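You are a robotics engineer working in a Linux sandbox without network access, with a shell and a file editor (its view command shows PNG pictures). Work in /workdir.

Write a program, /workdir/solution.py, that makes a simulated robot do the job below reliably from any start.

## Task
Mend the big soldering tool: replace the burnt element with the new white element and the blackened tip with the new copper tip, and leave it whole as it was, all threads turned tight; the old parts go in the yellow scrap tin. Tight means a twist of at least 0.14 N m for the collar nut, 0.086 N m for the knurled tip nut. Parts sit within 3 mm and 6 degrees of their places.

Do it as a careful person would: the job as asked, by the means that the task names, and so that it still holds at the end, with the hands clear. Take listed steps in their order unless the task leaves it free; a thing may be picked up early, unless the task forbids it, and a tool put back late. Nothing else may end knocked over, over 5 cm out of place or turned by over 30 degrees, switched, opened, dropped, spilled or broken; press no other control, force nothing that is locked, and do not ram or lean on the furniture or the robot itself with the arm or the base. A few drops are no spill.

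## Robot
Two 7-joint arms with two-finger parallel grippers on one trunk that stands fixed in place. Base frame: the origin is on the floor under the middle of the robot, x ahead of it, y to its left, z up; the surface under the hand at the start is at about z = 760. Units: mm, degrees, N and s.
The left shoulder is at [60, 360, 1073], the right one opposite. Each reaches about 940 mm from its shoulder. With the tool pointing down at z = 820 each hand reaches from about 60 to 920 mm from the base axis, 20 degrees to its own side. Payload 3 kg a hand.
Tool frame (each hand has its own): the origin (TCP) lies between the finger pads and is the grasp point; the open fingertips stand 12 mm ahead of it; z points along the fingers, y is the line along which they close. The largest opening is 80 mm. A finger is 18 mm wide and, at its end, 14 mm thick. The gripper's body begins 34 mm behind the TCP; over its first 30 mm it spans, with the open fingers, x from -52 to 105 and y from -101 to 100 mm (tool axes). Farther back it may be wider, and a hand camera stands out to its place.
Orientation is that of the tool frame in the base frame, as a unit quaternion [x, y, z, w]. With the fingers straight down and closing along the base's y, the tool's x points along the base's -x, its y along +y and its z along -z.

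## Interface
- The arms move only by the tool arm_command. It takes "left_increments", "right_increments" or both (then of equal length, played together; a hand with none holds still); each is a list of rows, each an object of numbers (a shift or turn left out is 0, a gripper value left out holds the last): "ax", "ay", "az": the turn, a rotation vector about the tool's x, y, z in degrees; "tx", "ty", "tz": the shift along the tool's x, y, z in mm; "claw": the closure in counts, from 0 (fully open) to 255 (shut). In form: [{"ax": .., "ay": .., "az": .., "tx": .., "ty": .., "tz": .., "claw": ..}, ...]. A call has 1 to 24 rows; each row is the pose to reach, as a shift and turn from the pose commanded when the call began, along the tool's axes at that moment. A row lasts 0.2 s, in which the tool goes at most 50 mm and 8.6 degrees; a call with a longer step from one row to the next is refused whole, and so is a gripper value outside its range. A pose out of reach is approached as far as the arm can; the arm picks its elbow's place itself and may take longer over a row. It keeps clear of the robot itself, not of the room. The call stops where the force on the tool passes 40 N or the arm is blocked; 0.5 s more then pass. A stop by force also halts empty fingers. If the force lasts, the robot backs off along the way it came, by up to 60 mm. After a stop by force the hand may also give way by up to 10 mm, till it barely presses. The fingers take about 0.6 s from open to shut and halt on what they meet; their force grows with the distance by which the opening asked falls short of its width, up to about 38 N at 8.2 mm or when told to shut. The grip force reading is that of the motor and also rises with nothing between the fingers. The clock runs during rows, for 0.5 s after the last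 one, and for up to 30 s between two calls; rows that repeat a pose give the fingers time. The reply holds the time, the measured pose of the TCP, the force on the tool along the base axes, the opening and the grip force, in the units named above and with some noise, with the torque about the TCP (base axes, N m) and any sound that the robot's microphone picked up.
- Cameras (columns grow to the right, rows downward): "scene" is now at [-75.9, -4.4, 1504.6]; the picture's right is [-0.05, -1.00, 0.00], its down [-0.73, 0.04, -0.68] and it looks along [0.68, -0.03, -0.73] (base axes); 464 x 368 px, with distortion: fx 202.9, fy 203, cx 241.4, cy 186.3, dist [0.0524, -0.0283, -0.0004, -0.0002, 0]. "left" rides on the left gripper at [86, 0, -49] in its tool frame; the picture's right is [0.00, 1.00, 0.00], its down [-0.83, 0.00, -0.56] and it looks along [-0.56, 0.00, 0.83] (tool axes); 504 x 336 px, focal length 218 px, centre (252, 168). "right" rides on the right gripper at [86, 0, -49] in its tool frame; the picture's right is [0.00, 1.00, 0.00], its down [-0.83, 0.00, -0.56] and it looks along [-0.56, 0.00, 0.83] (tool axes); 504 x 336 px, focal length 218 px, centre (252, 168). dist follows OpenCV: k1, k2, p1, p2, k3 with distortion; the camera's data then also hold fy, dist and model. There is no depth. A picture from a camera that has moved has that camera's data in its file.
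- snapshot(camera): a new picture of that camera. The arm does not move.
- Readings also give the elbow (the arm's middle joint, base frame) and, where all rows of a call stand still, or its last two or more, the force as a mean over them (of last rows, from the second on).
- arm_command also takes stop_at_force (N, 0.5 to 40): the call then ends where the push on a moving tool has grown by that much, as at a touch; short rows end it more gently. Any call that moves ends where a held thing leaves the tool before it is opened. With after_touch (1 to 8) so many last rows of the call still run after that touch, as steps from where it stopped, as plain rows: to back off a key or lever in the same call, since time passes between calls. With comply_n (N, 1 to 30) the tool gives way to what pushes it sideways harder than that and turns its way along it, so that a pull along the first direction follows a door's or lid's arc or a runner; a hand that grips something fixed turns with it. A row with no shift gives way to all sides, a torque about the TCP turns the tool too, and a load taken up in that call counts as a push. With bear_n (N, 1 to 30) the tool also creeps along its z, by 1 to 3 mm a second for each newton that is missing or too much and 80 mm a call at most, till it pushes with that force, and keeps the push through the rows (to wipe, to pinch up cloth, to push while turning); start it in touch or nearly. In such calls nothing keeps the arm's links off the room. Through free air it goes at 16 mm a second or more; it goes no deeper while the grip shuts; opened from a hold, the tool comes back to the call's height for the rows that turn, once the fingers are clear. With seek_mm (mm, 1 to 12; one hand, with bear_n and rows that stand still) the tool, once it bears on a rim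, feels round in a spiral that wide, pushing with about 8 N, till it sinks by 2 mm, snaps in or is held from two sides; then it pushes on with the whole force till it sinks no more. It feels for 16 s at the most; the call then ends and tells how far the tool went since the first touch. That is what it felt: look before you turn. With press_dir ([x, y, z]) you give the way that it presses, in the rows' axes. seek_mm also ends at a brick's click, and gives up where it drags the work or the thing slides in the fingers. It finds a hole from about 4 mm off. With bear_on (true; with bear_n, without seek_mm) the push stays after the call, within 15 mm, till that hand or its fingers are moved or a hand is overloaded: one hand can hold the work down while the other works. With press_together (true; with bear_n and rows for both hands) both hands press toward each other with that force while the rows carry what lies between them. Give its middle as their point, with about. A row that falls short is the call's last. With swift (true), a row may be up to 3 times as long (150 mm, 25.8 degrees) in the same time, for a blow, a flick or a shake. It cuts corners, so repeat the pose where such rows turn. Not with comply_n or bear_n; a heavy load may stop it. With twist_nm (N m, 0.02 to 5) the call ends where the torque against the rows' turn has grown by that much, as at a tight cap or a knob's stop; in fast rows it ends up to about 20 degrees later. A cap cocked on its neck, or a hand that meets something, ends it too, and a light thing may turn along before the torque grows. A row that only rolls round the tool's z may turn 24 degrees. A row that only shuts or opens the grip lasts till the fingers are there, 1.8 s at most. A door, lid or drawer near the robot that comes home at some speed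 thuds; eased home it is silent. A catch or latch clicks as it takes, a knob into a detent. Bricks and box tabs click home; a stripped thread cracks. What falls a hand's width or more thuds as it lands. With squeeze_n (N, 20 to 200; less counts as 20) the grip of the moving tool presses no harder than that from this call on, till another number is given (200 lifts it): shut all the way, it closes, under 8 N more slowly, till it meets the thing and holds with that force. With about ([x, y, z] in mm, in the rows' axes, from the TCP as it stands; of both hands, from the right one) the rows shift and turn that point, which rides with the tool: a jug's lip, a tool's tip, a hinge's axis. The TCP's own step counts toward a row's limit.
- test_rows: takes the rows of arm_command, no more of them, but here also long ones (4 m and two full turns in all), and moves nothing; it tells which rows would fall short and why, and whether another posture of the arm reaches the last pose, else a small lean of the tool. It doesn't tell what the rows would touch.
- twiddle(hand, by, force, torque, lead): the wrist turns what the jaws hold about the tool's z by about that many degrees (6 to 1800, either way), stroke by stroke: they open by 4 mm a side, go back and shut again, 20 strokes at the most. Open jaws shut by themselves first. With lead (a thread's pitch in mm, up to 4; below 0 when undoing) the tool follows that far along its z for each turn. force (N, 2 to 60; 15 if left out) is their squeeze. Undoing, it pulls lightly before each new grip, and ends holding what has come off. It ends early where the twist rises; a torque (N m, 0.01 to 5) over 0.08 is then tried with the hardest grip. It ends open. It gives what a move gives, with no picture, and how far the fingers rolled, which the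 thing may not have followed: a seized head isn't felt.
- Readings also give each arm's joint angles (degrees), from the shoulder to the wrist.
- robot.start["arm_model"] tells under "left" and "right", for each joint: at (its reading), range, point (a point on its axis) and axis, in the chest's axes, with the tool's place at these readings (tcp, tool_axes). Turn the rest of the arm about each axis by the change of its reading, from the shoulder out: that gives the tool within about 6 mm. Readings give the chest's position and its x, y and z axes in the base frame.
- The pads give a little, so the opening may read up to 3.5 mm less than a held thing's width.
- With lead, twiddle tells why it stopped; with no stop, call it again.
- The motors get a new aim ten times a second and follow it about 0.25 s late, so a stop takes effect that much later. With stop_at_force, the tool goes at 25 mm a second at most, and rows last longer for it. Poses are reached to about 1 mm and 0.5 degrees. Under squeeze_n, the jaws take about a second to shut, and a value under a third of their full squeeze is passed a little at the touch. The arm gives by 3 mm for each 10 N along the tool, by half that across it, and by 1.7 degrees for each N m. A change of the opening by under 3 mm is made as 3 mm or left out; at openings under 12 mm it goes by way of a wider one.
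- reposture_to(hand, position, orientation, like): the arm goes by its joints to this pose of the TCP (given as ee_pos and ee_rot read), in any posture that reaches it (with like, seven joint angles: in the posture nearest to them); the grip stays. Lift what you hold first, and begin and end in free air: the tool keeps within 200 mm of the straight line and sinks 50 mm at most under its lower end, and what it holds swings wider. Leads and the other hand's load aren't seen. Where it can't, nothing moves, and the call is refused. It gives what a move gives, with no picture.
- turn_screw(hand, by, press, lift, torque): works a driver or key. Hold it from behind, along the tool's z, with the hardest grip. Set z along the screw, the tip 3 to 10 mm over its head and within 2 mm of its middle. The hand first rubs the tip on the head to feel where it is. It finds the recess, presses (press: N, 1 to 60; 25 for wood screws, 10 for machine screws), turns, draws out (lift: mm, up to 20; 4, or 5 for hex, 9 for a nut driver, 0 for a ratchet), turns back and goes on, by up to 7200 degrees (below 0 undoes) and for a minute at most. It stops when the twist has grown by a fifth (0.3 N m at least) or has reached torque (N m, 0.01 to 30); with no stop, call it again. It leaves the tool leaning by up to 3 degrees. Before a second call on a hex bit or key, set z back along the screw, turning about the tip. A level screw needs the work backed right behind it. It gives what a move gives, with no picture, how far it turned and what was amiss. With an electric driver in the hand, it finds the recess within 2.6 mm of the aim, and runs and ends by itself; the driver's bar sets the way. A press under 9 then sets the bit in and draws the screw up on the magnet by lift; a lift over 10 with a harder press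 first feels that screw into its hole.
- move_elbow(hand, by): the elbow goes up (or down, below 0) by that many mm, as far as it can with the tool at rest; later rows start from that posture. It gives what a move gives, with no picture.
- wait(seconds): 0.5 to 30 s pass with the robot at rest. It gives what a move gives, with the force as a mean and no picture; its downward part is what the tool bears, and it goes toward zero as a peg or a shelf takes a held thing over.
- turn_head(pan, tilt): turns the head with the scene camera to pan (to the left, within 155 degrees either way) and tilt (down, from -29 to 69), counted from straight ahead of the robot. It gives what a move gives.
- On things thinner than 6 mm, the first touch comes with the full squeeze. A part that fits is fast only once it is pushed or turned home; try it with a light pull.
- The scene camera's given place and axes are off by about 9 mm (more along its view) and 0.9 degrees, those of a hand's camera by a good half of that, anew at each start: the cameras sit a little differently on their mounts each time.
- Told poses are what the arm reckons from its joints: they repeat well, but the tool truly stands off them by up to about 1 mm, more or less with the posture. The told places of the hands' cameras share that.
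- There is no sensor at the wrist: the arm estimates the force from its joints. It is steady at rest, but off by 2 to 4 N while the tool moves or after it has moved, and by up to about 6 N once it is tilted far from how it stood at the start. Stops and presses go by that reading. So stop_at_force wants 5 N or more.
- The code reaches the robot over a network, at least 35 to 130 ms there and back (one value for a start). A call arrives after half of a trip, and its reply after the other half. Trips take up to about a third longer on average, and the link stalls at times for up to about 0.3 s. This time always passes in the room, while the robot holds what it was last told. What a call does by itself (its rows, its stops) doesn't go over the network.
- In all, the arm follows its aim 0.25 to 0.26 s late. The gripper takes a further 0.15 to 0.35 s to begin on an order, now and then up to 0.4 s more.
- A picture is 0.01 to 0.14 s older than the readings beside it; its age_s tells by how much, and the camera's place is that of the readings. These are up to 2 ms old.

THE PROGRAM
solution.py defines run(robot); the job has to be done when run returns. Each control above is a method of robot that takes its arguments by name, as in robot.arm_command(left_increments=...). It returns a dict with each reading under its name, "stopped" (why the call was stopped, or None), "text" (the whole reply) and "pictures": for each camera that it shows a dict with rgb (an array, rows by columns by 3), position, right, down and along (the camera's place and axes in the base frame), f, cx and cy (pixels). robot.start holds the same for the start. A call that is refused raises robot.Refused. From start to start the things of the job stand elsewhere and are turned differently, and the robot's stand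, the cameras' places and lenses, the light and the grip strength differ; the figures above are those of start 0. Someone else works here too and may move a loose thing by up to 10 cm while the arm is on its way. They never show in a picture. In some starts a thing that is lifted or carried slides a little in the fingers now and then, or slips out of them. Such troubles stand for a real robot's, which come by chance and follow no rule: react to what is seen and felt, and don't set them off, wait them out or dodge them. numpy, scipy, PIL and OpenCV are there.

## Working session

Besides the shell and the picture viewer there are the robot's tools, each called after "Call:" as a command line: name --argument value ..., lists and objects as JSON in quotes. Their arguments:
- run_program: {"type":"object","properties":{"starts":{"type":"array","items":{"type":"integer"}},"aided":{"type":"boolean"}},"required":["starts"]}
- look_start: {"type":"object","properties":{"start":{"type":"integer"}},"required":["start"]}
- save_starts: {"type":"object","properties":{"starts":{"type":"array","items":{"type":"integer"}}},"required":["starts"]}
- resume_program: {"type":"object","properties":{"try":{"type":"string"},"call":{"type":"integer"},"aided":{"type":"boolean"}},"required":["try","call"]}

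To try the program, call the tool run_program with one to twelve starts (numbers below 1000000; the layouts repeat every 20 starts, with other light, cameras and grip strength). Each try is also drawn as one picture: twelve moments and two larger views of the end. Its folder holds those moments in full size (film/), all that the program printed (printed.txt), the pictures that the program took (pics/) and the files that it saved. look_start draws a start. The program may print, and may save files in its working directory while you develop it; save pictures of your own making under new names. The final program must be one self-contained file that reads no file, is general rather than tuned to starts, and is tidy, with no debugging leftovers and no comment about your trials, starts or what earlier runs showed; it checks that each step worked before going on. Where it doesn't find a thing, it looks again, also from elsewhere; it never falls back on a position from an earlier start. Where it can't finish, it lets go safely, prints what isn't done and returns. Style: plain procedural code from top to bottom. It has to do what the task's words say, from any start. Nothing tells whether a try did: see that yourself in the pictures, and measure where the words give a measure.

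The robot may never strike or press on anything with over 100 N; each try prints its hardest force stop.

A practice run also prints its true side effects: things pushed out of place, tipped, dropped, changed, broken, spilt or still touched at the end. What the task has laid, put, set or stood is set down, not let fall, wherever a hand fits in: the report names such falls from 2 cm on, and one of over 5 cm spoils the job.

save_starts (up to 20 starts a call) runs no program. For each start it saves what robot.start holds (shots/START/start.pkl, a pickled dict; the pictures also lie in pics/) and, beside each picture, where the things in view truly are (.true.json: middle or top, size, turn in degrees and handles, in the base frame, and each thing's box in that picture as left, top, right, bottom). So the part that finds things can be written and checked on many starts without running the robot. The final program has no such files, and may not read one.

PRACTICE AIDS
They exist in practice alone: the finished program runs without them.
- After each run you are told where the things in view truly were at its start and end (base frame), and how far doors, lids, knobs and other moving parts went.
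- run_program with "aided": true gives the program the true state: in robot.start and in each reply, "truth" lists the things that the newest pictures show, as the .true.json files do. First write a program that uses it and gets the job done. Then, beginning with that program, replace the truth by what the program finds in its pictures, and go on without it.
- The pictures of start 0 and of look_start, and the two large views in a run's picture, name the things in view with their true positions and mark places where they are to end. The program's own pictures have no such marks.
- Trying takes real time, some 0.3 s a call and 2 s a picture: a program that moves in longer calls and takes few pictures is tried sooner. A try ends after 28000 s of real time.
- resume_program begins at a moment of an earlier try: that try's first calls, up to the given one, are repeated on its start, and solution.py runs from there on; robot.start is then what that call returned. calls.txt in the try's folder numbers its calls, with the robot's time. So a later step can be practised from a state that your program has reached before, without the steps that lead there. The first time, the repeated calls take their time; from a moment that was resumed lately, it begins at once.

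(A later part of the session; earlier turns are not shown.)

Call:
run_program --starts '[260,261,262,263,264,265,267,268,270,271,272,273]'

```text
start 260: the program ran to its end; ended at 1328 s after 830 calls; force stops 0; side effects: none; picture: runs/053_start260/film.png
truly, at the start (base frame, mm): steel barrel middle [566.0, -141.0, 907.0], turned -135.0 degrees; vented heat shield middle [566.0, -141.0, 894.0], turned -135.0 degrees; copper tip middle [686.0, -64.0, 790.0], turned 45.0 degrees; tip sleeve middle [566.0, -141.0, 949.0], turned -135.0 degrees; white element middle [658.0, -92.0, 793.0], turned 45.0 degrees; collar nut middle [566.0, -141.0, 867.0], turned -135.0 degrees; knurled tip nut middle [566.0, -141.0, 936.0], turned -135.0 degrees; blackened tip middle [566.0, -141.0, 951.0], turned -135.0 degrees; scrap top [534.0, -53.0, 764.0], turned 58.0 degrees; soldering tool leaflet middle [691.0, -305.0, 888.0], turned -135.0 degrees; dispenser cold tap lever middle [902.0, -89.0, 1021.0], turned to -0.0 degrees (shut 0.0, open 25.0); yellow scrap tin middle [534.0, -53.0, 771.0], turned 58.0 degrees; dispenser hot tap lever middle [980.0, -11.0, 1021.0], turned to -0.0 degrees (shut 0.0, open 25.0)
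truly, at the end (base frame, mm): steel barrel middle [566.0, -141.0, 907.0], turned 78.0 degrees; vented heat shield middle [566.0, -141.0, 894.0], turned 96.0 degrees; copper tip middle [566.0, -141.0, 951.0], turned -122.0 degrees; tip sleeve middle [566.0, -141.0, 949.0], turned 75.0 degrees; white element middle [566.0, -141.0, 883.0], turned -38.0 degrees; collar nut middle [566.0, -141.0, 867.0], turned 32.0 degrees; knurled tip nut middle [566.0, -141.0, 936.0], turned -137.0 degrees; burnt element middle [562.0, -60.0, 770.0], turned 139.0 degrees; blackened tip middle [539.0, -37.0, 769.0], turned -31.0 degrees; scrap top [534.0, -53.0, 764.0], turned 58.0 degrees; yellow scrap tin middle [534.0, -53.0, 771.0], turned 58.0 degrees; dispenser cold tap lever middle [902.0, -89.0, 1021.0], turned to -0.0 degrees (shut 0.0, open 25.0); soldering tool leaflet middle [691.0, -305.0, 888.0], turned -135.0 degrees
truly, parts that move: dispenser cold tap lever turns from 0 (shut) to 25 (open) degrees: -0 at the start, -0 to -0 on the way, -0 at the end; dispenser hot tap lever turns from 0 (shut) to 25 (open) degrees: -0 at the start, -0 to -0 on the way, -0 at the end
The soldering tool is mended, with both nuts tight.

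start 261: the program ran to its end; ended at 1422 s after 873 calls; force stops 0; side effects: none; picture: runs/053_start261/film.png
truly, at the start (base frame, mm): vented heat shield middle [495.0, -71.0, 894.0], turned -135.0 degrees; copper tip middle [615.0, 7.0, 790.0], turned 45.0 degrees; white element middle [587.0, -21.0, 793.0], turned 45.0 degrees; collar nut middle [495.0, -71.0, 867.0], turned -135.0 degrees; knurled tip nut middle [495.0, -71.0, 936.0], turned -135.0 degrees; scrap top [547.0, 71.0, 764.0], turned -7.0 degrees; dispenser cold tap lever middle [832.0, -18.0, 1021.0], turned to -0.0 degrees (shut 0.0, open 25.0); dispenser hot tap lever middle [909.0, 59.0, 1021.0], turned to -0.0 degrees (shut 0.0, open 25.0); soldering tool leaflet middle [620.0, -234.0, 888.0], turned -135.0 degrees; black plant pot middle [905.0, -413.0, 1055.0], turned 50.0 degrees; black plant pot middle [905.0, -413.0, 1045.0], turned 80.0 degrees; black plant pot middle [905.0, -413.0, 1035.0], turned 50.0 degrees; black plant pot middle [905.0, -413.0, 1025.0], turned 110.0 degrees; black plant pot middle [905.0, -413.0, 1015.0], turned 80.0 degrees; black plant pot middle [905.0, -413.0, 1006.0], turned 50.0 degrees; black plant pot middle [905.0, -413.0, 996.0], turned 110.0 degrees
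truly, at the end (base frame, mm): vented heat shield middle [495.0, -71.0, 894.0], turned 135.0 degrees; copper tip middle [495.0, -71.0, 951.0], turned 80.0 degrees; tip sleeve middle [495.0, -71.0, 949.0], turned 12.0 degrees; white element middle [495.0, -71.0, 883.0], turned -82.0 degrees; collar nut middle [495.0, -71.0, 867.0], turned 153.0 degrees; knurled tip nut middle [495.0, -71.0, 936.0], turned -107.0 degrees; burnt element middle [563.0, 85.0, 770.0], turned 53.0 degrees; blackened tip middle [533.0, 78.0, 769.0], turned -97.0 degrees; scrap top [547.0, 71.0, 764.0], turned -7.0 degrees; yellow scrap tin middle [547.0, 71.0, 771.0], turned -7.0 degrees; soldering tool leaflet middle [620.0, -234.0, 888.0], turned -135.0 degrees; dispenser cold tap lever middle [832.0, -18.0, 1021.0], turned to -0.0 degrees (shut 0.0, open 25.0)
truly, parts that move: dispenser cold tap lever turns from 0 (shut) to 25 (open) degrees: -0 at the start, -0 to -0 on the way, -0 at the end; dispenser hot tap lever turns from 0 (shut) to 25 (open) degrees: -0 at the start, -0 to -0 on the way, -0 at the end
The soldering tool is mended, with both nuts tight.

start 262: the program ran to its end; ended at 762 s after 467 calls; force stops 1, the hardest at 42 N; side effects: bi barrel is still touched; picture: runs/053_start262/film.png
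truly, at the start (base frame, mm): steel barrel middle [450.0, -50.0, 907.0], turned -90.0 degrees; vented heat shield middle [450.0, -50.0, 894.0], turned -90.0 degrees; copper tip middle [480.0, 90.0, 790.0], turned 90.0 degrees; tip sleeve middle [450.0, -50.0, 949.0], turned -90.0 degrees; white element middle [480.0, 50.0, 793.0], turned 90.0 degrees; collar nut middle [450.0, -50.0, 867.0], turned -90.0 degrees; knurled tip nut middle [450.0, -50.0, 936.0], turned -90.0 degrees; blackened tip middle [450.0, -50.0, 951.0], turned -90.0 degrees; scrap top [409.0, 143.0, 764.0], turned -96.0 degrees; dispenser cold tap lever middle [651.0, 225.0, 1021.0], turned to -0.0 degrees (shut 0.0, open 25.0); dispenser hot tap lever middle [651.0, 335.0, 1021.0], turned to -0.0 degrees (shut 0.0, open 25.0); soldering tool leaflet middle [654.0, -77.0, 888.0], turned -90.0 degrees; white water dispenser middle [768.0, 280.0, 1056.0], turned 90.0 degrees; yellow scrap tin middle [409.0, 143.0, 771.0], turned -96.0 degrees
truly, at the end (base frame, mm): ceramic spacer middle [450.0, -50.0, 869.0], turned -162.0 degrees; steel barrel middle [493.0, 94.0, 1018.0], turned -153.0 degrees; vented heat shield middle [494.0, 93.0, 1005.0], turned -143.0 degrees; copper tip middle [480.0, 90.0, 790.0], turned 90.0 degrees; tip sleeve middle [465.0, -180.0, 769.0], turned 73.0 degrees; white element middle [450.0, -50.0, 884.0], turned -4.0 degrees; collar nut middle [493.0, 93.0, 978.0], turned 98.0 degrees; knurled tip nut middle [465.0, -230.0, 768.0], turned 90.0 degrees; burnt element middle [417.0, 160.0, 770.0], turned -2.0 degrees; blackened tip middle [399.0, 157.0, 769.0], turned -9.0 degrees; scrap top [409.0, 143.0, 764.0], turned -96.0 degrees; dispenser cold tap lever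 middle [651.0, 225.0, 1021.0], turned to -0.0 degrees (shut 0.0, open 25.0); yellow scrap tin middle [409.0, 143.0, 771.0], turned -96.0 degrees; dispenser hot tap lever middle [651.0, 335.0, 1021.0], turned to -0.0 degrees (shut 0.0, open 25.0); soldering tool leaflet middle [654.0, -77.0, 888.0], turned -90.0 degrees; white water dispenser middle [768.0, 280.0, 1056.0], turned 90.0 degrees
truly, parts that move: dispenser cold tap lever turns from 0 (shut) to 25 (open) degrees: -0 at the start, -0 to -0 on the way, -0 at the end; dispenser hot tap lever turns from 0 (shut) to 25 (open) degrees: -0 at the start, -0 to -0 on the way, -0 at the end
Stopped because a move was stopped: stopped in row 7 (right hand): the force on the tool passed its limit at 42 N (the readings are from after the stop); the commanded pose is now the measured one. Not done: fit the copper tip; put back the sleeve; put back the tip nut; tighten the tip nut; tighten the collar nut; take the hand clear.

start 263: the program ran to its end; ended at 1396 s after 864 calls; force stops 0; side effects: none; picture: runs/053_start263/film.png
truly, at the start (base frame, mm): steel barrel middle [636.0, -141.0, 907.0], turned -135.0 degrees; vented heat shield middle [636.0, -141.0, 894.0], turned -135.0 degrees; copper tip middle [757.0, -64.0, 790.0], turned 45.0 degrees; tip sleeve middle [636.0, -141.0, 949.0], turned -135.0 degrees; white element middle [728.0, -92.0, 793.0], turned 45.0 degrees; collar nut middle [636.0, -141.0, 867.0], turned -135.0 degrees; knurled tip nut middle [636.0, -141.0, 936.0], turned -135.0 degrees; blackened tip middle [636.0, -141.0, 951.0], turned -135.0 degrees; scrap top [701.0, 20.0, 764.0], turned -135.0 degrees; soldering tool leaflet middle [761.0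, -305.0, 888.0], turned -135.0 degrees
truly, at the end (base frame, mm): steel barrel middle [637.0, -141.0, 907.0], turned 103.0 degrees; vented heat shield middle [636.0, -142.0, 894.0], turned 115.0 degrees; copper tip middle [636.0, -141.0, 951.0], turned -1.0 degrees; tip sleeve middle [636.0, -141.0, 949.0], turned -171.0 degrees; white element middle [636.0, -141.0, 883.0], turned -38.0 degrees; collar nut middle [636.0, -141.0, 867.0], turned -142.0 degrees; knurled tip nut middle [637.0, -141.0, 936.0], turned -140.0 degrees; burnt element middle [699.0, 46.0, 770.0], turned 129.0 degrees; blackened tip middle [715.0, 32.0, 769.0], turned -41.0 degrees; scrap top [701.0, 20.0, 764.0], turned -135.0 degrees; dispenser cold tap lever middle [973.0, -89.0, 1021.0], turned to -0.0 degrees (shut 0.0, open 25.0); yellow scrap tin middle [701.0, 20.0, 771.0], turned -135.0 degrees; soldering tool leaflet middle [761.0, -305.0, 888.0], turned -135.0 degrees
truly, parts that move: dispenser cold tap lever turns from 0 (shut) to 25 (open) degrees: -0 at the start, -0 to -0 on the way, -0 at the end; dispenser hot tap lever turns from 0 (shut) to 25 (open) degrees: -0 at the start, -0 to -0 on the way, -0 at the end
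The soldering tool is mended, with both nuts tight.

start 264: the program ran to its end; ended at 1573 s after 957 calls; force stops 0; side effects: none; picture: runs/053_start264/film.png
truly, at the start (base frame, mm): steel barrel middle [601.0, -106.0, 907.0], turned -135.0 degrees; vented heat shield middle [601.0, -106.0, 894.0], turned -135.0 degrees; copper tip middle [721.0, -28.0, 790.0], turned 45.0 degrees; tip sleeve middle [601.0, -106.0, 949.0], turned -135.0 degrees; white element middle [693.0, -57.0, 793.0], turned 45.0 degrees; collar nut middle [601.0, -106.0, 867.0], turned -135.0 degrees; knurled tip nut middle [601.0, -106.0, 936.0], turned -135.0 degrees; blackened tip middle [601.0, -106.0, 951.0], turned -135.0 degrees; scrap top [660.0, 35.0, 764.0], turned 151.0 degrees; soldering tool leaflet middle [726.0, -269.0, 888.0], turned -135.0 degrees
truly, at the end (base frame, mm): steel barrel middle [601.0, -106.0, 907.0], turned 102.0 degrees; vented heat shield middle [601.0, -107.0, 894.0], turned 136.0 degrees; copper tip middle [601.0, -106.0, 951.0], turned -90.0 degrees; tip sleeve middle [601.0, -106.0, 949.0], turned 76.0 degrees; white element middle [601.0, -106.0, 883.0], turned -167.0 degrees; collar nut middle [601.0, -106.0, 867.0], turned -74.0 degrees; knurled tip nut middle [601.0, -106.0, 936.0], turned -136.0 degrees; burnt element middle [641.0, 18.0, 770.0], turned -119.0 degrees; blackened tip middle [649.0, 46.0, 769.0], turned 60.0 degrees; scrap top [660.0, 35.0, 764.0], turned 151.0 degrees; yellow scrap tin middle [660.0, 35.0, 771.0], turned 151.0 degrees; soldering tool leaflet middle [726.0, -269.0, 888.0], turned -135.0 degrees
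truly, parts that move: dispenser cold tap lever turns from 0 (shut) to 25 (open) degrees: -0 at the start, -0 to -0 on the way, -0 at the end; dispenser hot tap lever turns from 0 (shut) to 25 (open) degrees: -0 at the start, -0 to -0 on the way, -0 at the end
The soldering tool is mended, with both nuts tight.

start 265: the program ran to its end; ended at 1900 s after 1036 calls; force stops 0; side effects: none; picture: runs/053_start265/film.png
truly, at the start (base frame, mm): steel barrel middle [530.0, -35.0, 907.0], turned -135.0 degrees; vented heat shield middle [530.0, -35.0, 894.0], turned -135.0 degrees; copper tip middle [651.0, 42.0, 790.0], turned 45.0 degrees; tip sleeve middle [530.0, -35.0, 949.0], turned -135.0 degrees; white element middle [622.0, 14.0, 793.0], turned 45.0 degrees; collar nut middle [530.0, -35.0, 867.0], turned -135.0 degrees; knurled tip nut middle [530.0, -35.0, 936.0], turned -135.0 degrees; blackened tip middle [530.0, -35.0, 951.0], turned -135.0 degrees; scrap top [523.0, 74.0, 764.0], turned -174.0 degrees; soldering tool leaflet middle [655.0, -198.0, 888.0], turned -135.0 degrees; black plant pot middle [940.0, -378.0, 1025.0], turned 110.0 degrees; black plant pot middle [940.0, -378.0, 1015.0], turned 80.0 degrees; black plant pot middle [940.0, -378.0, 1006.0], turned 50.0 degrees; black plant pot middle [940.0, -378.0, 996.0], turned 110.0 degrees; black plant pot middle [940.0, -378.0, 986.0], turned 80.0 degrees; black plant pot middle [940.0, -378.0, 976.0], turned 50.0 degrees
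truly, at the end (base frame, mm): ceramic spacer middle [612.0, 109.0, 774.0], turned 135.0 degrees; steel barrel middle [382.0, -113.0, 791.0], turned -121.0 degrees; vented heat shield middle [381.0, -113.0, 778.0], turned -124.0 degrees; copper tip middle [650.0, 42.0, 790.0], turned 45.0 degrees; tip sleeve middle [450.0, -137.0, 769.0], turned -105.0 degrees; white element middle [530.0, -35.0, 883.0], turned -30.0 degrees; collar nut middle [382.0, -113.0, 776.0], turned 140.0 degrees; knurled tip nut middle [415.0, -173.0, 768.0], turned 53.0 degrees; burnt element middle [524.0, 58.0, 770.0], turned -113.0 degrees; blackened tip middle [511.0, 81.0, 769.0], turned 66.0 degrees; scrap top [523.0, 73.0, 764.0], turned -174.0 degrees; dispenser cold tap lever middle [867.0, 17.0, 1021.0], turned to -0.0 degrees (shut 0.0, open 25.0); yellow scrap tin middle [523.0, 73.0, 771.0], turned -174.0 degrees; dispenser hot tap lever middle [945.0, 95.0, 1021.0], turned to -0.0 degrees (shut 0.0, open 25.0); soldering tool leaflet middle [655.0, -198.0, 888.0], turned -135.0 degrees; white water dispenser middle [989.0, -27.0, 1056.0], turned 45.0 degrees
truly, parts that move: dispenser cold tap lever turns from 0 (shut) to 25 (open) degrees: -0 at the start, -0 to -0 on the way, -0 at the end; dispenser hot tap lever turns from 0 (shut) to 25 (open) degrees: -0 at the start, -0 to -0 on the way, -0 at the end
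Stopped because the spacer could not be moved. Not done: put back the spacer; put back barrel, shield and collar; fit the copper tip; put back the sleeve; put back the tip nut; tighten the tip nut; tighten the collar nut; take the hand clear.

start 267: the program ran to its end; ended at 1409 s after 842 calls; force stops 1, the hardest at 40 N; side effects: none; picture: runs/053_start267/film.png
truly, at the start (base frame, mm): steel barrel middle [566.0, -141.0, 907.0], turned -135.0 degrees; vented heat shield middle [566.0, -141.0, 894.0], turned -135.0 degrees; copper tip middle [686.0, -64.0, 790.0], turned 45.0 degrees; tip sleeve middle [566.0, -141.0, 949.0], turned -135.0 degrees; white element middle [658.0, -92.0, 793.0], turned 45.0 degrees; collar nut middle [566.0, -141.0, 867.0], turned -135.0 degrees; knurled tip nut middle [566.0, -141.0, 936.0], turned -135.0 degrees; blackened tip middle [566.0, -141.0, 951.0], turned -135.0 degrees; scrap top [631.0, 20.0, 764.0], turned -135.0 degrees; soldering tool leaflet middle [691.0, -305.0, 888.0], turned -135.0 degrees; yellow scrap tin middle [631.0, 20.0, 771.0], turned -135.0 degrees
truly, at the end (base frame, mm): steel barrel middle [566.0, -141.0, 907.0], turned 83.0 degrees; vented heat shield middle [566.0, -142.0, 894.0], turned 102.0 degrees; copper tip middle [566.0, -141.0, 951.0], turned -116.0 degrees; tip sleeve middle [566.0, -141.0, 949.0], turned 84.0 degrees; white element middle [566.0, -141.0, 883.0], turned -40.0 degrees; collar nut middle [566.0, -141.0, 867.0], turned 136.0 degrees; knurled tip nut middle [566.0, -141.0, 936.0], turned 151.0 degrees; burnt element middle [641.0, 11.0, 770.0], turned 137.0 degrees; blackened tip middle [641.0, 33.0, 769.0], turned -41.0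 degrees; scrap top [631.0, 20.0, 764.0], turned -135.0 degrees; yellow scrap tin middle [631.0, 20.0, 771.0], turned -135.0 degrees; soldering tool leaflet middle [691.0, -305.0, 888.0], turned -135.0 degrees
truly, parts that move: dispenser cold tap lever turns from 0 (shut) to 25 (open) degrees: -0 at the start, -0 to -0 on the way, -0 at the end; dispenser hot tap lever turns from 0 (shut) to 25 (open) degrees: -0 at the start, -0 to -0 on the way, -0 at the end
The soldering tool is mended, with both nuts tight.

start 268: the program ran to its end; ended at 1405 s after 876 calls; force stops 0; side effects: none; picture: runs/053_start268/film.png
truly, at the start (base frame, mm): steel barrel middle [450.0, -150.0, 907.0], turned -90.0 degrees; vented heat shield middle [450.0, -150.0, 894.0], turned -90.0 degrees; copper tip middle [480.0, -10.0, 790.0], turned 90.0 degrees; tip sleeve middle [450.0, -150.0, 949.0], turned -90.0 degrees; white element middle [480.0, -50.0, 793.0], turned 90.0 degrees; collar nut middle [450.0, -150.0, 867.0], turned -90.0 degrees; knurled tip nut middle [450.0, -150.0, 936.0], turned -90.0 degrees; scrap top [421.0, 60.0, 764.0], turned 89.0 degrees; dispenser cold tap lever middle [651.0, 125.0, 1021.0], turned to -0.0 degrees (shut 0.0, open 25.0); dispenser hot tap lever middle [651.0, 235.0, 1021.0], turned to -0.0 degrees (shut 0.0, open 25.0); white water dispenser middle [768.0, 180.0, 1056.0], turned 90.0 degrees; soldering tool leaflet middle [654.0, -177.0, 888.0], turned -90.0 degrees; yellow scrap tin middle [421.0, 60.0, 771.0], turned 89.0 degrees
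truly, at the end (base frame, mm): steel barrel middle [450.0, -150.0, 907.0], turned 137.0 degrees; vented heat shield middle [450.0, -150.0, 894.0], turned 146.0 degrees; copper tip middle [450.0, -150.0, 951.0], turned 121.0 degrees; tip sleeve middle [450.0, -150.0, 949.0], turned -73.0 degrees; white element middle [450.0, -150.0, 883.0], turned -10.0 degrees; collar nut middle [450.0, -150.0, 867.0], turned -172.0 degrees; knurled tip nut middle [450.0, -150.0, 936.0], turned -98.0 degrees; burnt element middle [402.0, 81.0, 770.0], turned -180.0 degrees; blackened tip middle [434.0, 76.0, 769.0], turned -148.0 degrees; scrap top [421.0, 60.0, 764.0], turned 89.0 degrees; dispenser hot tap lever middle [651.0, 235.0, 1021.0], turned to -0.0 degrees (shut 0.0, open 25.0); dispenser cold tap lever middle [651.0, 125.0, 1021.0], turned to -0.0 degrees (shut 0.0, open 25.0); soldering tool leaflet middle [654.0, -177.0, 888.0], turned -90.0 degrees; yellow scrap tin middle [421.0, 60.0, 771.0], turned 89.0 degrees
truly, parts that move: dispenser cold tap lever turns from 0 (shut) to 25 (open) degrees: -0 at the start, -0 to -0 on the way, -0 at the end; dispenser hot tap lever turns from 0 (shut) to 25 (open) degrees: -0 at the start, -0 to -0 on the way, -0 at the end
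The soldering tool is mended, with both nuts tight.

start 270: the program ran to its end; ended at 1427 s after 866 calls; force stops 0; side effects: none; picture: runs/053_start270/film.png
truly, at the start (base frame, mm): steel barrel middle [530.0, -35.0, 907.0], turned -135.0 degrees; vented heat shield middle [530.0, -35.0, 894.0], turned -135.0 degrees; copper tip middle [651.0, 42.0, 790.0], turned 45.0 degrees; tip sleeve middle [530.0, -35.0, 949.0], turned -135.0 degrees; white element middle [622.0, 14.0, 793.0], turned 45.0 degrees; collar nut middle [530.0, -35.0, 867.0], turned -135.0 degrees; knurled tip nut middle [530.0, -35.0, 936.0], turned -135.0 degrees; blackened tip middle [530.0, -35.0, 951.0], turned -135.0 degrees; scrap top [565.0, 93.0, 764.0], turned 176.0 degrees; soldering tool leaflet middle [655.0, -198.0, 888.0], turned -135.0 degrees; black plant pot middle [940.0, -378.0, 1055.0], turned 50.0 degrees; black plant pot middle [940.0, -378.0, 1045.0], turned 80.0 degrees; dispenser cold tap lever middle [867.0, 17.0, 1021.0], turned to -0.0 degrees (shut 0.0, open 25.0); black plant pot middle [940.0, -378.0, 976.0], turned 50.0 degrees; black plant pot middle [940.0, -378.0, 966.0], turned 110.0 degrees; black plant pot middle [940.0, -378.0, 956.0], turned 80.0 degrees
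truly, at the end (base frame, mm): vented heat shield middle [531.0, -36.0, 894.0], turned 82.0 degrees; copper tip middle [531.0, -35.0, 951.0], turned -118.0 degrees; tip sleeve middle [531.0, -35.0, 949.0], turned 74.0 degrees; white element middle [530.0, -35.0, 883.0], turned -33.0 degrees; collar nut middle [530.0, -35.0, 867.0], turned 143.0 degrees; knurled tip nut middle [531.0, -35.0, 936.0], turned -124.0 degrees; burnt element middle [581.0, 68.0, 770.0], turned 82.0 degrees; blackened tip middle [555.0, 96.0, 769.0], turned 77.0 degrees; scrap top [565.0, 92.0, 764.0], turned 176.0 degrees; yellow scrap tin middle [565.0, 92.0, 771.0], turned 176.0 degrees; soldering tool leaflet middle [655.0, -198.0, 888.0], turned -135.0 degrees; dispenser cold tap lever middle [867.0, 17.0, 1021.0], turned to -0.0 degrees (shut 0.0, open 25.0)
truly, parts that move: dispenser cold tap lever turns from 0 (shut) to 25 (open) degrees: -0 at the start, -0 to -0 on the way, -0 at the end; dispenser hot tap lever turns from 0 (shut) to 25 (open) degrees: -0 at the start, -0 to -0 on the way, -0 at the end
The soldering tool is mended, with both nuts tight.

start 271: the program ran to its end; ended at 1434 s after 849 calls; force stops 0; side effects: none; picture: runs/053_start271/film.png
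truly, at the start (base frame, mm): steel barrel middle [530.0, -177.0, 907.0], turned -135.0 degrees; vented heat shield middle [530.0, -177.0, 894.0], turned -135.0 degrees; copper tip middle [651.0, -99.0, 790.0], turned 45.0 degrees; tip sleeve middle [530.0, -177.0, 949.0], turned -135.0 degrees; white element middle [622.0, -127.0, 793.0], turned 45.0 degrees; collar nut middle [530.0, -177.0, 867.0], turned -135.0 degrees; knurled tip nut middle [530.0, -177.0, 936.0], turned -135.0 degrees; blackened tip middle [530.0, -177.0, 951.0], turned -135.0 degrees; scrap top [572.0, -37.0, 764.0], turned -33.0 degrees; soldering tool leaflet middle [655.0, -340.0, 888.0], turned -135.0 degrees; dispenser cold tap lever middle [867.0, -124.0, 1021.0], turned to -0.0 degrees (shut 0.0, open 25.0); dispenser hot tap lever middle [945.0, -47.0, 1021.0], turned to -0.0 degrees (shut 0.0, open 25.0)
truly, at the end (base frame, mm): steel barrel middle [531.0, -176.0, 907.0], turned 93.0 degrees; vented heat shield middle [531.0, -176.0, 894.0], turned 89.0 degrees; copper tip middle [530.0, -176.0, 951.0], turned 138.0 degrees; tip sleeve middle [530.0, -176.0, 949.0], turned -24.0 degrees; white element middle [530.0, -177.0, 883.0], turned -44.0 degrees; collar nut middle [530.0, -177.0, 867.0], turned -177.0 degrees; knurled tip nut middle [531.0, -176.0, 936.0], turned -140.0 degrees; burnt element middle [589.0, -15.0, 770.0], turned -121.0 degrees; blackened tip middle [559.0, -28.0, 769.0], turned 59.0 degrees; scrap top [572.0, -37.0, 764.0], turned -33.0 degrees; yellow scrap tin middle [572.0, -37.0, 771.0], turned -33.0 degrees; soldering tool leaflet middle [655.0, -340.0, 888.0], turned -135.0 degrees
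truly, parts that move: dispenser cold tap lever turns from 0 (shut) to 25 (open) degrees: -0 at the start, -0 to -0 on the way, -0 at the end; dispenser hot tap lever turns from 0 (shut) to 25 (open) degrees: -0 at the start, -0 to -0 on the way, -0 at the end
The soldering tool is mended, with both nuts tight.

start 272: the program ran to its end; ended at 1458 s after 873 calls; force stops 0; side effects: none; picture: runs/053_start272/film.png
truly, at the start (base frame, mm): steel barrel middle [450.0, -50.0, 907.0], turned -90.0 degrees; vented heat shield middle [450.0, -50.0, 894.0], turned -90.0 degrees; copper tip middle [480.0, 90.0, 790.0], turned 90.0 degrees; tip sleeve middle [450.0, -50.0, 949.0], turned -90.0 degrees; white element middle [480.0, 50.0, 793.0], turned 90.0 degrees; collar nut middle [450.0, -50.0, 867.0], turned -90.0 degrees; knurled tip nut middle [450.0, -50.0, 936.0], turned -90.0 degrees; scrap top [395.0, 65.0, 764.0], turned 102.0 degrees; dispenser cold tap lever middle [651.0, 225.0, 1021.0], turned to -0.0 degrees (shut 0.0, open 25.0); dispenser hot tap lever middle [651.0, 335.0, 1021.0], turned to -0.0 degrees (shut 0.0, open 25.0); white water dispenser middle [768.0, 280.0, 1056.0], turned 90.0 degrees; yellow scrap tin middle [395.0, 65.0, 771.0], turned 102.0 degrees; soldering tool leaflet middle [654.0, -77.0, 888.0], turned -90.0 degrees
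truly, at the end (base frame, mm): steel barrel middle [450.0, -50.0, 907.0], turned 127.0 degrees; vented heat shield middle [451.0, -50.0, 894.0], turned 133.0 degrees; copper tip middle [450.0, -51.0, 951.0], turned -72.0 degrees; tip sleeve middle [450.0, -50.0, 949.0], turned 96.0 degrees; white element middle [450.0, -50.0, 883.0], turned 23.0 degrees; collar nut middle [450.0, -50.0, 867.0], turned 29.0 degrees; knurled tip nut middle [450.0, -50.0, 936.0], turned -86.0 degrees; burnt element middle [367.0, 60.0, 770.0], turned 1.0 degrees; blackened tip middle [390.0, 81.0, 769.0], turned 27.0 degrees; scrap top [395.0, 65.0, 764.0], turned 102.0 degrees; dispenser hot tap lever middle [651.0, 335.0, 1021.0], turned to -0.0 degrees (shut 0.0, open 25.0); dispenser cold tap lever middle [651.0, 225.0, 1021.0], turned to -0.0 degrees (shut 0.0, open 25.0); yellow scrap tin middle [395.0, 65.0, 771.0], turned 102.0 degrees; soldering tool leaflet middle [654.0, -77.0, 888.0], turned -90.0 degrees; white water dispenser middle [768.0, 280.0, 1056.0], turned 90.0 degrees
truly, parts that move: dispenser cold tap lever turns from 0 (shut) to 25 (open) degrees: -0 at the start, -0 to -0 on the way, -0 at the end; dispenser hot tap lever turns from 0 (shut) to 25 (open) degrees: -0 at the start, -0 to -0 on the way, -0 at the end
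The soldering tool is mended, with both nuts tight.

start 273: the program ran to its end; ended at 1456 s after 883 calls; force stops 0; side effects: none; picture: runs/053_start273/film.png
truly, at the start (base frame, mm): steel barrel middle [566.0, -71.0, 907.0], turned -135.0 degrees; vented heat shield middle [566.0, -71.0, 894.0], turned -135.0 degrees; copper tip middle [686.0, 7.0, 790.0], turned 45.0 degrees; tip sleeve middle [566.0, -71.0, 949.0], turned -135.0 degrees; white element middle [658.0, -21.0, 793.0], turned 45.0 degrees; collar nut middle [566.0, -71.0, 867.0], turned -135.0 degrees; knurled tip nut middle [566.0, -71.0, 936.0], turned -135.0 degrees; blackened tip middle [566.0, -71.0, 951.0], turned -135.0 degrees; scrap top [631.0, 90.0, 764.0], turned -135.0 degrees; soldering tool leaflet middle [691.0, -234.0, 888.0], turned -135.0 degrees; dispenser cold tap lever middle [902.0, -19.0, 1021.0], turned to -0.0 degrees (shut 0.0, open 25.0); dispenser hot tap lever middle [980.0, 59.0, 1021.0], turned to -0.0 degrees (shut 0.0, open 25.0); yellow scrap tin middle [631.0, 90.0, 771.0], turned -135.0 degrees
truly, at the end (base frame, mm): steel barrel middle [565.0, -71.0, 907.0], turned 85.0 degrees; vented heat shield middle [565.0, -71.0, 894.0], turned 106.0 degrees; copper tip middle [565.0, -72.0, 951.0], turned -121.0 degrees; tip sleeve middle [565.0, -71.0, 949.0], turned 86.0 degrees; white element middle [566.0, -71.0, 883.0], turned -178.0 degrees; collar nut middle [566.0, -71.0, 867.0], turned 168.0 degrees; knurled tip nut middle [565.0, -71.0, 936.0], turned -132.0 degrees; burnt element middle [616.0, 113.0, 770.0], turned 141.0 degrees; blackened tip middle [642.0, 104.0, 769.0], turned -33.0 degrees; scrap top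 [631.0, 90.0, 764.0], turned -135.0 degrees; soldering tool leaflet middle [691.0, -234.0, 888.0], turned -135.0 degrees; yellow scrap tin middle [631.0, 90.0, 771.0], turned -135.0 degrees
truly, parts that move: dispenser cold tap lever turns from 0 (shut) to 25 (open) degrees: -0 at the start, -0 to -0 on the way, -0 at the end; dispenser hot tap lever turns from 0 (shut) to 25 (open) degrees: -0 at the start, -0 to -0 on the way, -0 at the end
The soldering tool is mended, with both nuts tight.
```

```bash
cd /workdir; cat dev/calls.py; ls runs/053_start262; tail -5 runs/053_start262/calls.txt | cut -c1-200; python3 dev/calls.py 053_start262 425 467
```

```text
import sys,glob,json,os
# usage: calls.py RUN first last : call durations, with the pictures' camera places
run=sys.argv[1]; a,b=int(sys.argv[2]),int(sys.argv[3])
L=[l.split() for l in open(run+'/calls.txt') if l[0].isdigit()]
pics=sorted(glob.glob(run+'/pics/*.json'),key=lambda f:int(os.path.basename(f).split('_')[0]))[3:]
k=0;t=0;out=[]
for n,tt,_,kind in [l[:4] for l in L]:
    s='%s:%s%.1f'%(n,'' if kind=='arm_command' else kind[:4]+' ',float(tt)-t); t=float(tt)
    if kind=='snapshot':
        d=json.load(open(pics[k])); s='\n%s:PIC %s %s'%(n,os.path.basename(pics[k])[:-11],[round(x) for x in d['position']]); k+=1
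    if a<=int(n)<=b: out.append(s)
print(' '.join(out))
calls.txt
film
film.png
pics
printed.txt
solution.py
463 753.6 s arm_command
464 757.0 s arm_command
465 758.9 s arm_command
466 759.9 s arm_command
467 761.5 s arm_commandTraceback (most recent call last):
  File "/workdir/dev/calls.py", line 4, in <module>
    L=[l.split() for l in open(run+'/calls.txt') if l[0].isdigit()]
                          ~~~~^^^^^^^^^^^^^^^^^^
FileNotFoundError: [Errno 2] No such file or directory: '053_start262/calls.txt'
```

View /workdir/runs/053_start262/film.png

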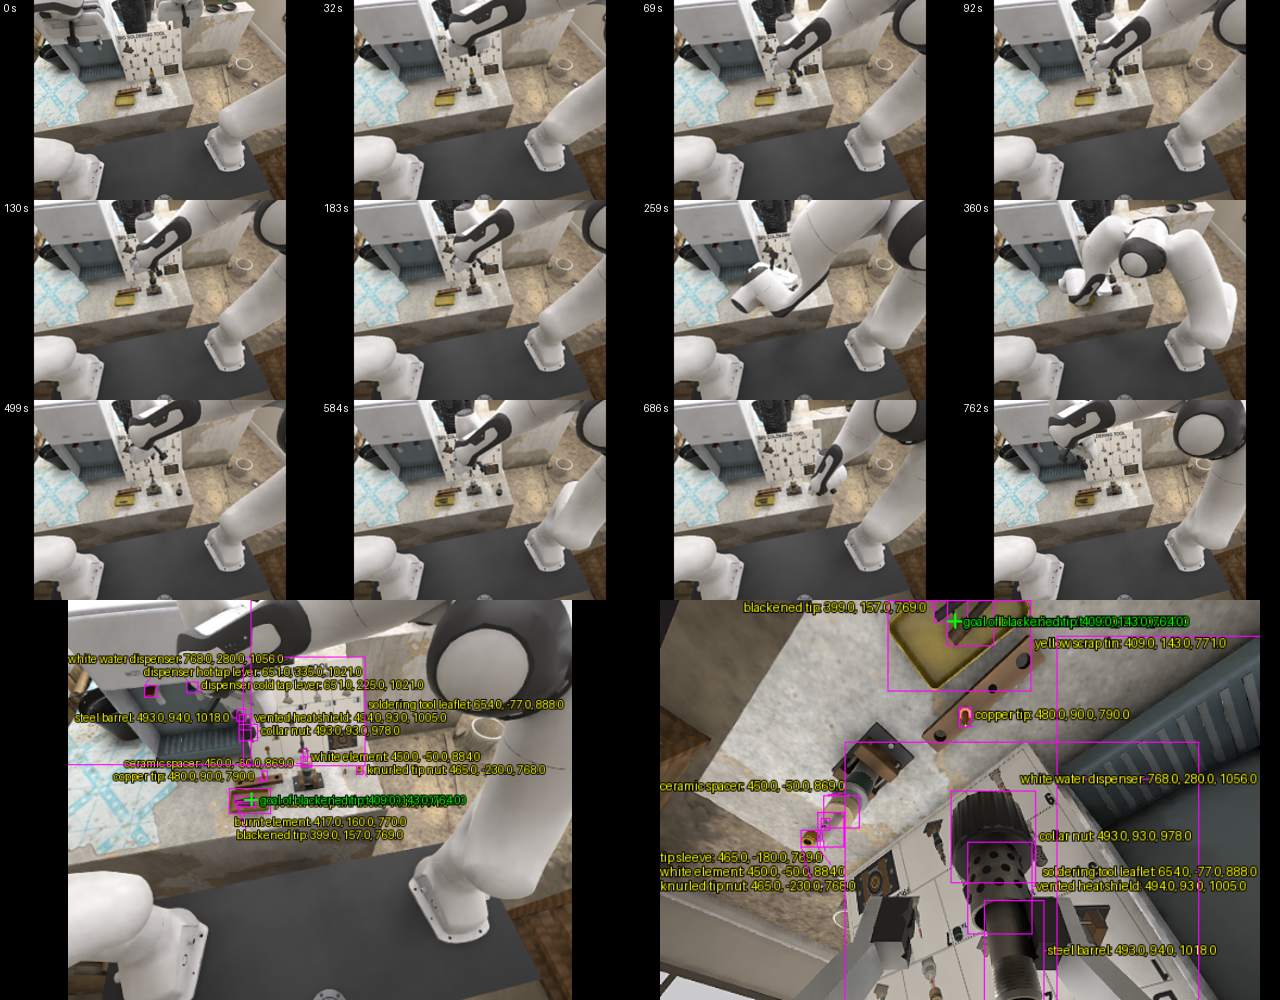

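```bash
cd /workdir; python3 dev/calls.py runs/053_start262 420 467; cat dev/mont.py
```

```text
420:0.9 421:0.8 422:0.8 423:0.8 424:1.6 425:1.6 426:1.8 427:2.2 428:2.2 429:1.6 430:1.2 
431:PIC 482 [376, -102, 1083] 432:0.9 433:0.8 434:0.8 435:0.8 436:0.8 437:0.8 438:4.6 439:4.6 440:4.6 441:1.6 442:1.8 443:1.0 444:1.3 
445:PIC 496 [377, -101, 1032] 446:3.0 
447:PIC 499 [470, -134, 1032] 448:1.0 449:1.4 450:2.0 
451:PIC 503 [527, 17, 920] 452:1.7 453:4.6 454:1.2 455:1.2 
456:PIC 508 [415, 146, 1083] 457:3.4 
458:PIC 510 [417, 30, 1084] 459:3.4 
460:PIC 512 [532, 22, 1083] 461:3.4 
462:PIC 514 [551, 136, 1082] 463:7.1 464:3.4 465:1.9 466:1.0 467:1.6
import sys,cv2,numpy as np,os
# usage: mont.py out scale cols [crop=x0,y0,x1,y1] files...
out,scale,cols=sys.argv[1],float(sys.argv[2]),int(sys.argv[3])
fs=sys.argv[4:];crop=None
if fs[0].startswith('crop='): crop=list(map(int,fs[0][5:].split(',')));fs=fs[1:]
ims=[]
for f in fs:
    im=cv2.imread(f)
    if "rot" in os.environ: im=im[::-1,::-1]
    if crop: im=im[crop[1]:crop[3],crop[0]:crop[2]]
    im=cv2.resize(im,None,fx=scale,fy=scale,interpolation=cv2.INTER_CUBIC)
    cv2.putText(im,os.path.basename(f)[:-4],(3,14),0,0.5,(0,0,255),1)
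    ims.append(im)
h=max(i.shape[0] for i in ims);w=max(i.shape[1] for i in ims)
ims=[cv2.copyMakeBorder(i,0,h-i.shape[0],0,w-i.shape[1],0) for i in ims]
while len(ims)%cols: ims.append(ims[0]*0)
cv2.imwrite(out,np.vstack([np.hstack(ims[i:i+cols]) for i in range(0,len(ims),cols)]))
```

```bash
cd /workdir; python3 dev/calls.py runs/053_start262 400 432 | tail -5; cd runs/053_start262/pics; ls | tail -24 | grep png | tr '\n' ' '; rot=1 python3 /workdir/dev/mont.py /tmp/m.png 1.6 3 crop=130,0,380,230 $(ls *_right.png | sort -n | tail -11 | head -6)
```

```text
400:0.8 401:0.8 402:4.6 403:4.6 404:4.4 405:1.8 406:1.2 407:1.0 408:2.0 
409:PIC 459 [377, -100, 970] 410:1.2 411:1.4 412:3.3 413:repo 6.3 414:4.1 415:2.0 
416:PIC 466 [448, -282, 921] 417:3.0 418:1.2 
419:PIC 469 [328, -261, 907] 420:0.9 421:0.8 422:0.8 423:0.8 424:1.6 425:1.6 426:1.8 427:2.2 428:2.2 429:1.6 430:1.2 
431:PIC 482 [376, -102, 1083] 432:0.9
444_right.png 459_right.png 466_right.png 469_right.png 482_right.png 496_right.png 499_right.png 503_right.png 508_right.png 510_right.png 512_right.png 514_right.png 
```

View /tmp/m.png

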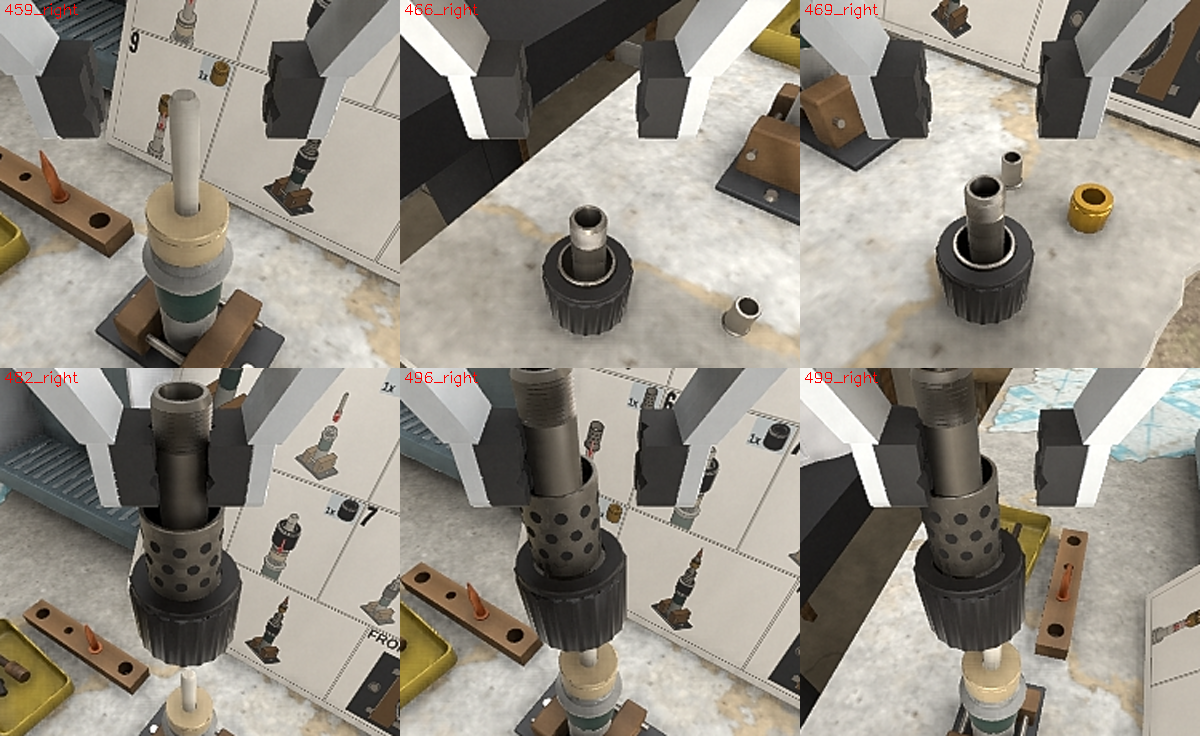

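```bash
cd /workdir; python3 dev/calls.py runs/053_start265 370 520 | cut -c1-230
```

```text
370:0.7 371:1.2 
372:PIC 421 [356, 51, 1084] 373:3.3 
374:PIC 423 [350, -65, 1085] 375:3.3 
376:PIC 425 [465, -81, 1084] 377:3.4 
378:PIC 427 [492, 33, 1084] 379:6.9 380:3.3 381:2.0 
382:PIC 431 [306, -7, 904] 383:3.3 
384:PIC 434 [300, -122, 905] 385:3.3 
386:PIC 436 [415, -139, 904] 387:3.3 
388:PIC 438 [442, -25, 904] 389:1.6 390:4.1 391:2.0 
392:PIC 442 [452, -60, 921] 393:2.9 394:1.4 
395:PIC 445 [376, -154, 861] 396:1.7 397:0.7 398:0.8 399:0.8 400:1.5 401:1.7 402:1.7 403:2.2 404:2.1 405:1.2 406:1.5 407:4.4 408:1.2 
409:PIC 460 [306, -6, 1084] 410:3.4 
411:PIC 462 [300, -123, 1084] 412:3.3 
413:PIC 464 [414, -138, 1085] 414:3.3 
415:PIC 466 [440, -25, 1084] 416:6.9 417:3.4 418:1.9 
419:PIC 470 [294, 32, 904] 420:3.3 
421:PIC 472 [288, -84, 904] 422:3.4 
423:PIC 475 [403, -100, 904] 424:3.4 
425:PIC 477 [429, 12, 904] 426:2.0 427:3.9 428:4.7 429:2.2 430:repo 2.8 431:0.8 432:test 0.0 433:3.7 434:2.7 435:1.6 436:test 0.0 437:0.8 438:0.7 439:0.8 440:0.7 441:4.6 442:2.7 443:1.2 444:1.2 445:2.2 446:1.7 447:1.9 448:test 0.1
466:PIC 520 [355, 51, 1084] 467:3.3 
468:PIC 522 [349, -64, 1085] 469:3.3 
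470:PIC 524 [464, -81, 1084] 471:3.4 
472:PIC 526 [489, 32, 1084] 473:6.8 474:3.4 475:2.2 
476:PIC 530 [332, -69, 905] 477:3.4 
478:PIC 532 [327, -185, 904] 479:3.4 
480:PIC 534 [442, -201, 904] 481:3.4 
482:PIC 536 [468, -88, 904] 483:1.5 484:3.9 485:4.8 486:2.1 487:repo 5.1 488:2.5 489:2.0 
490:PIC 545 [303, -64, 904] 491:3.4 
492:PIC 547 [297, -179, 904] 493:3.4 
494:PIC 549 [412, -195, 904] 495:3.3 
496:PIC 551 [438, -82, 903] 497:1.5 498:3.9 499:4.5 500:2.2 501:repo 2.5 502:2.7 503:2.0 
504:PIC 560 [327, -34, 905] 505:3.4 
506:PIC 562 [321, -149, 904] 507:3.3 
508:PIC 564 [436, -166, 904] 509:3.3 
510:PIC 566 [462, -52, 905] 511:1.6 512:3.8 513:4.6 514:2.2 515:repo 6.4 516:3.1 517:1.9 
518:PIC 574 [331, 54, 905] 519:3.4 
520:PIC 576 [325, -62, 905]
```

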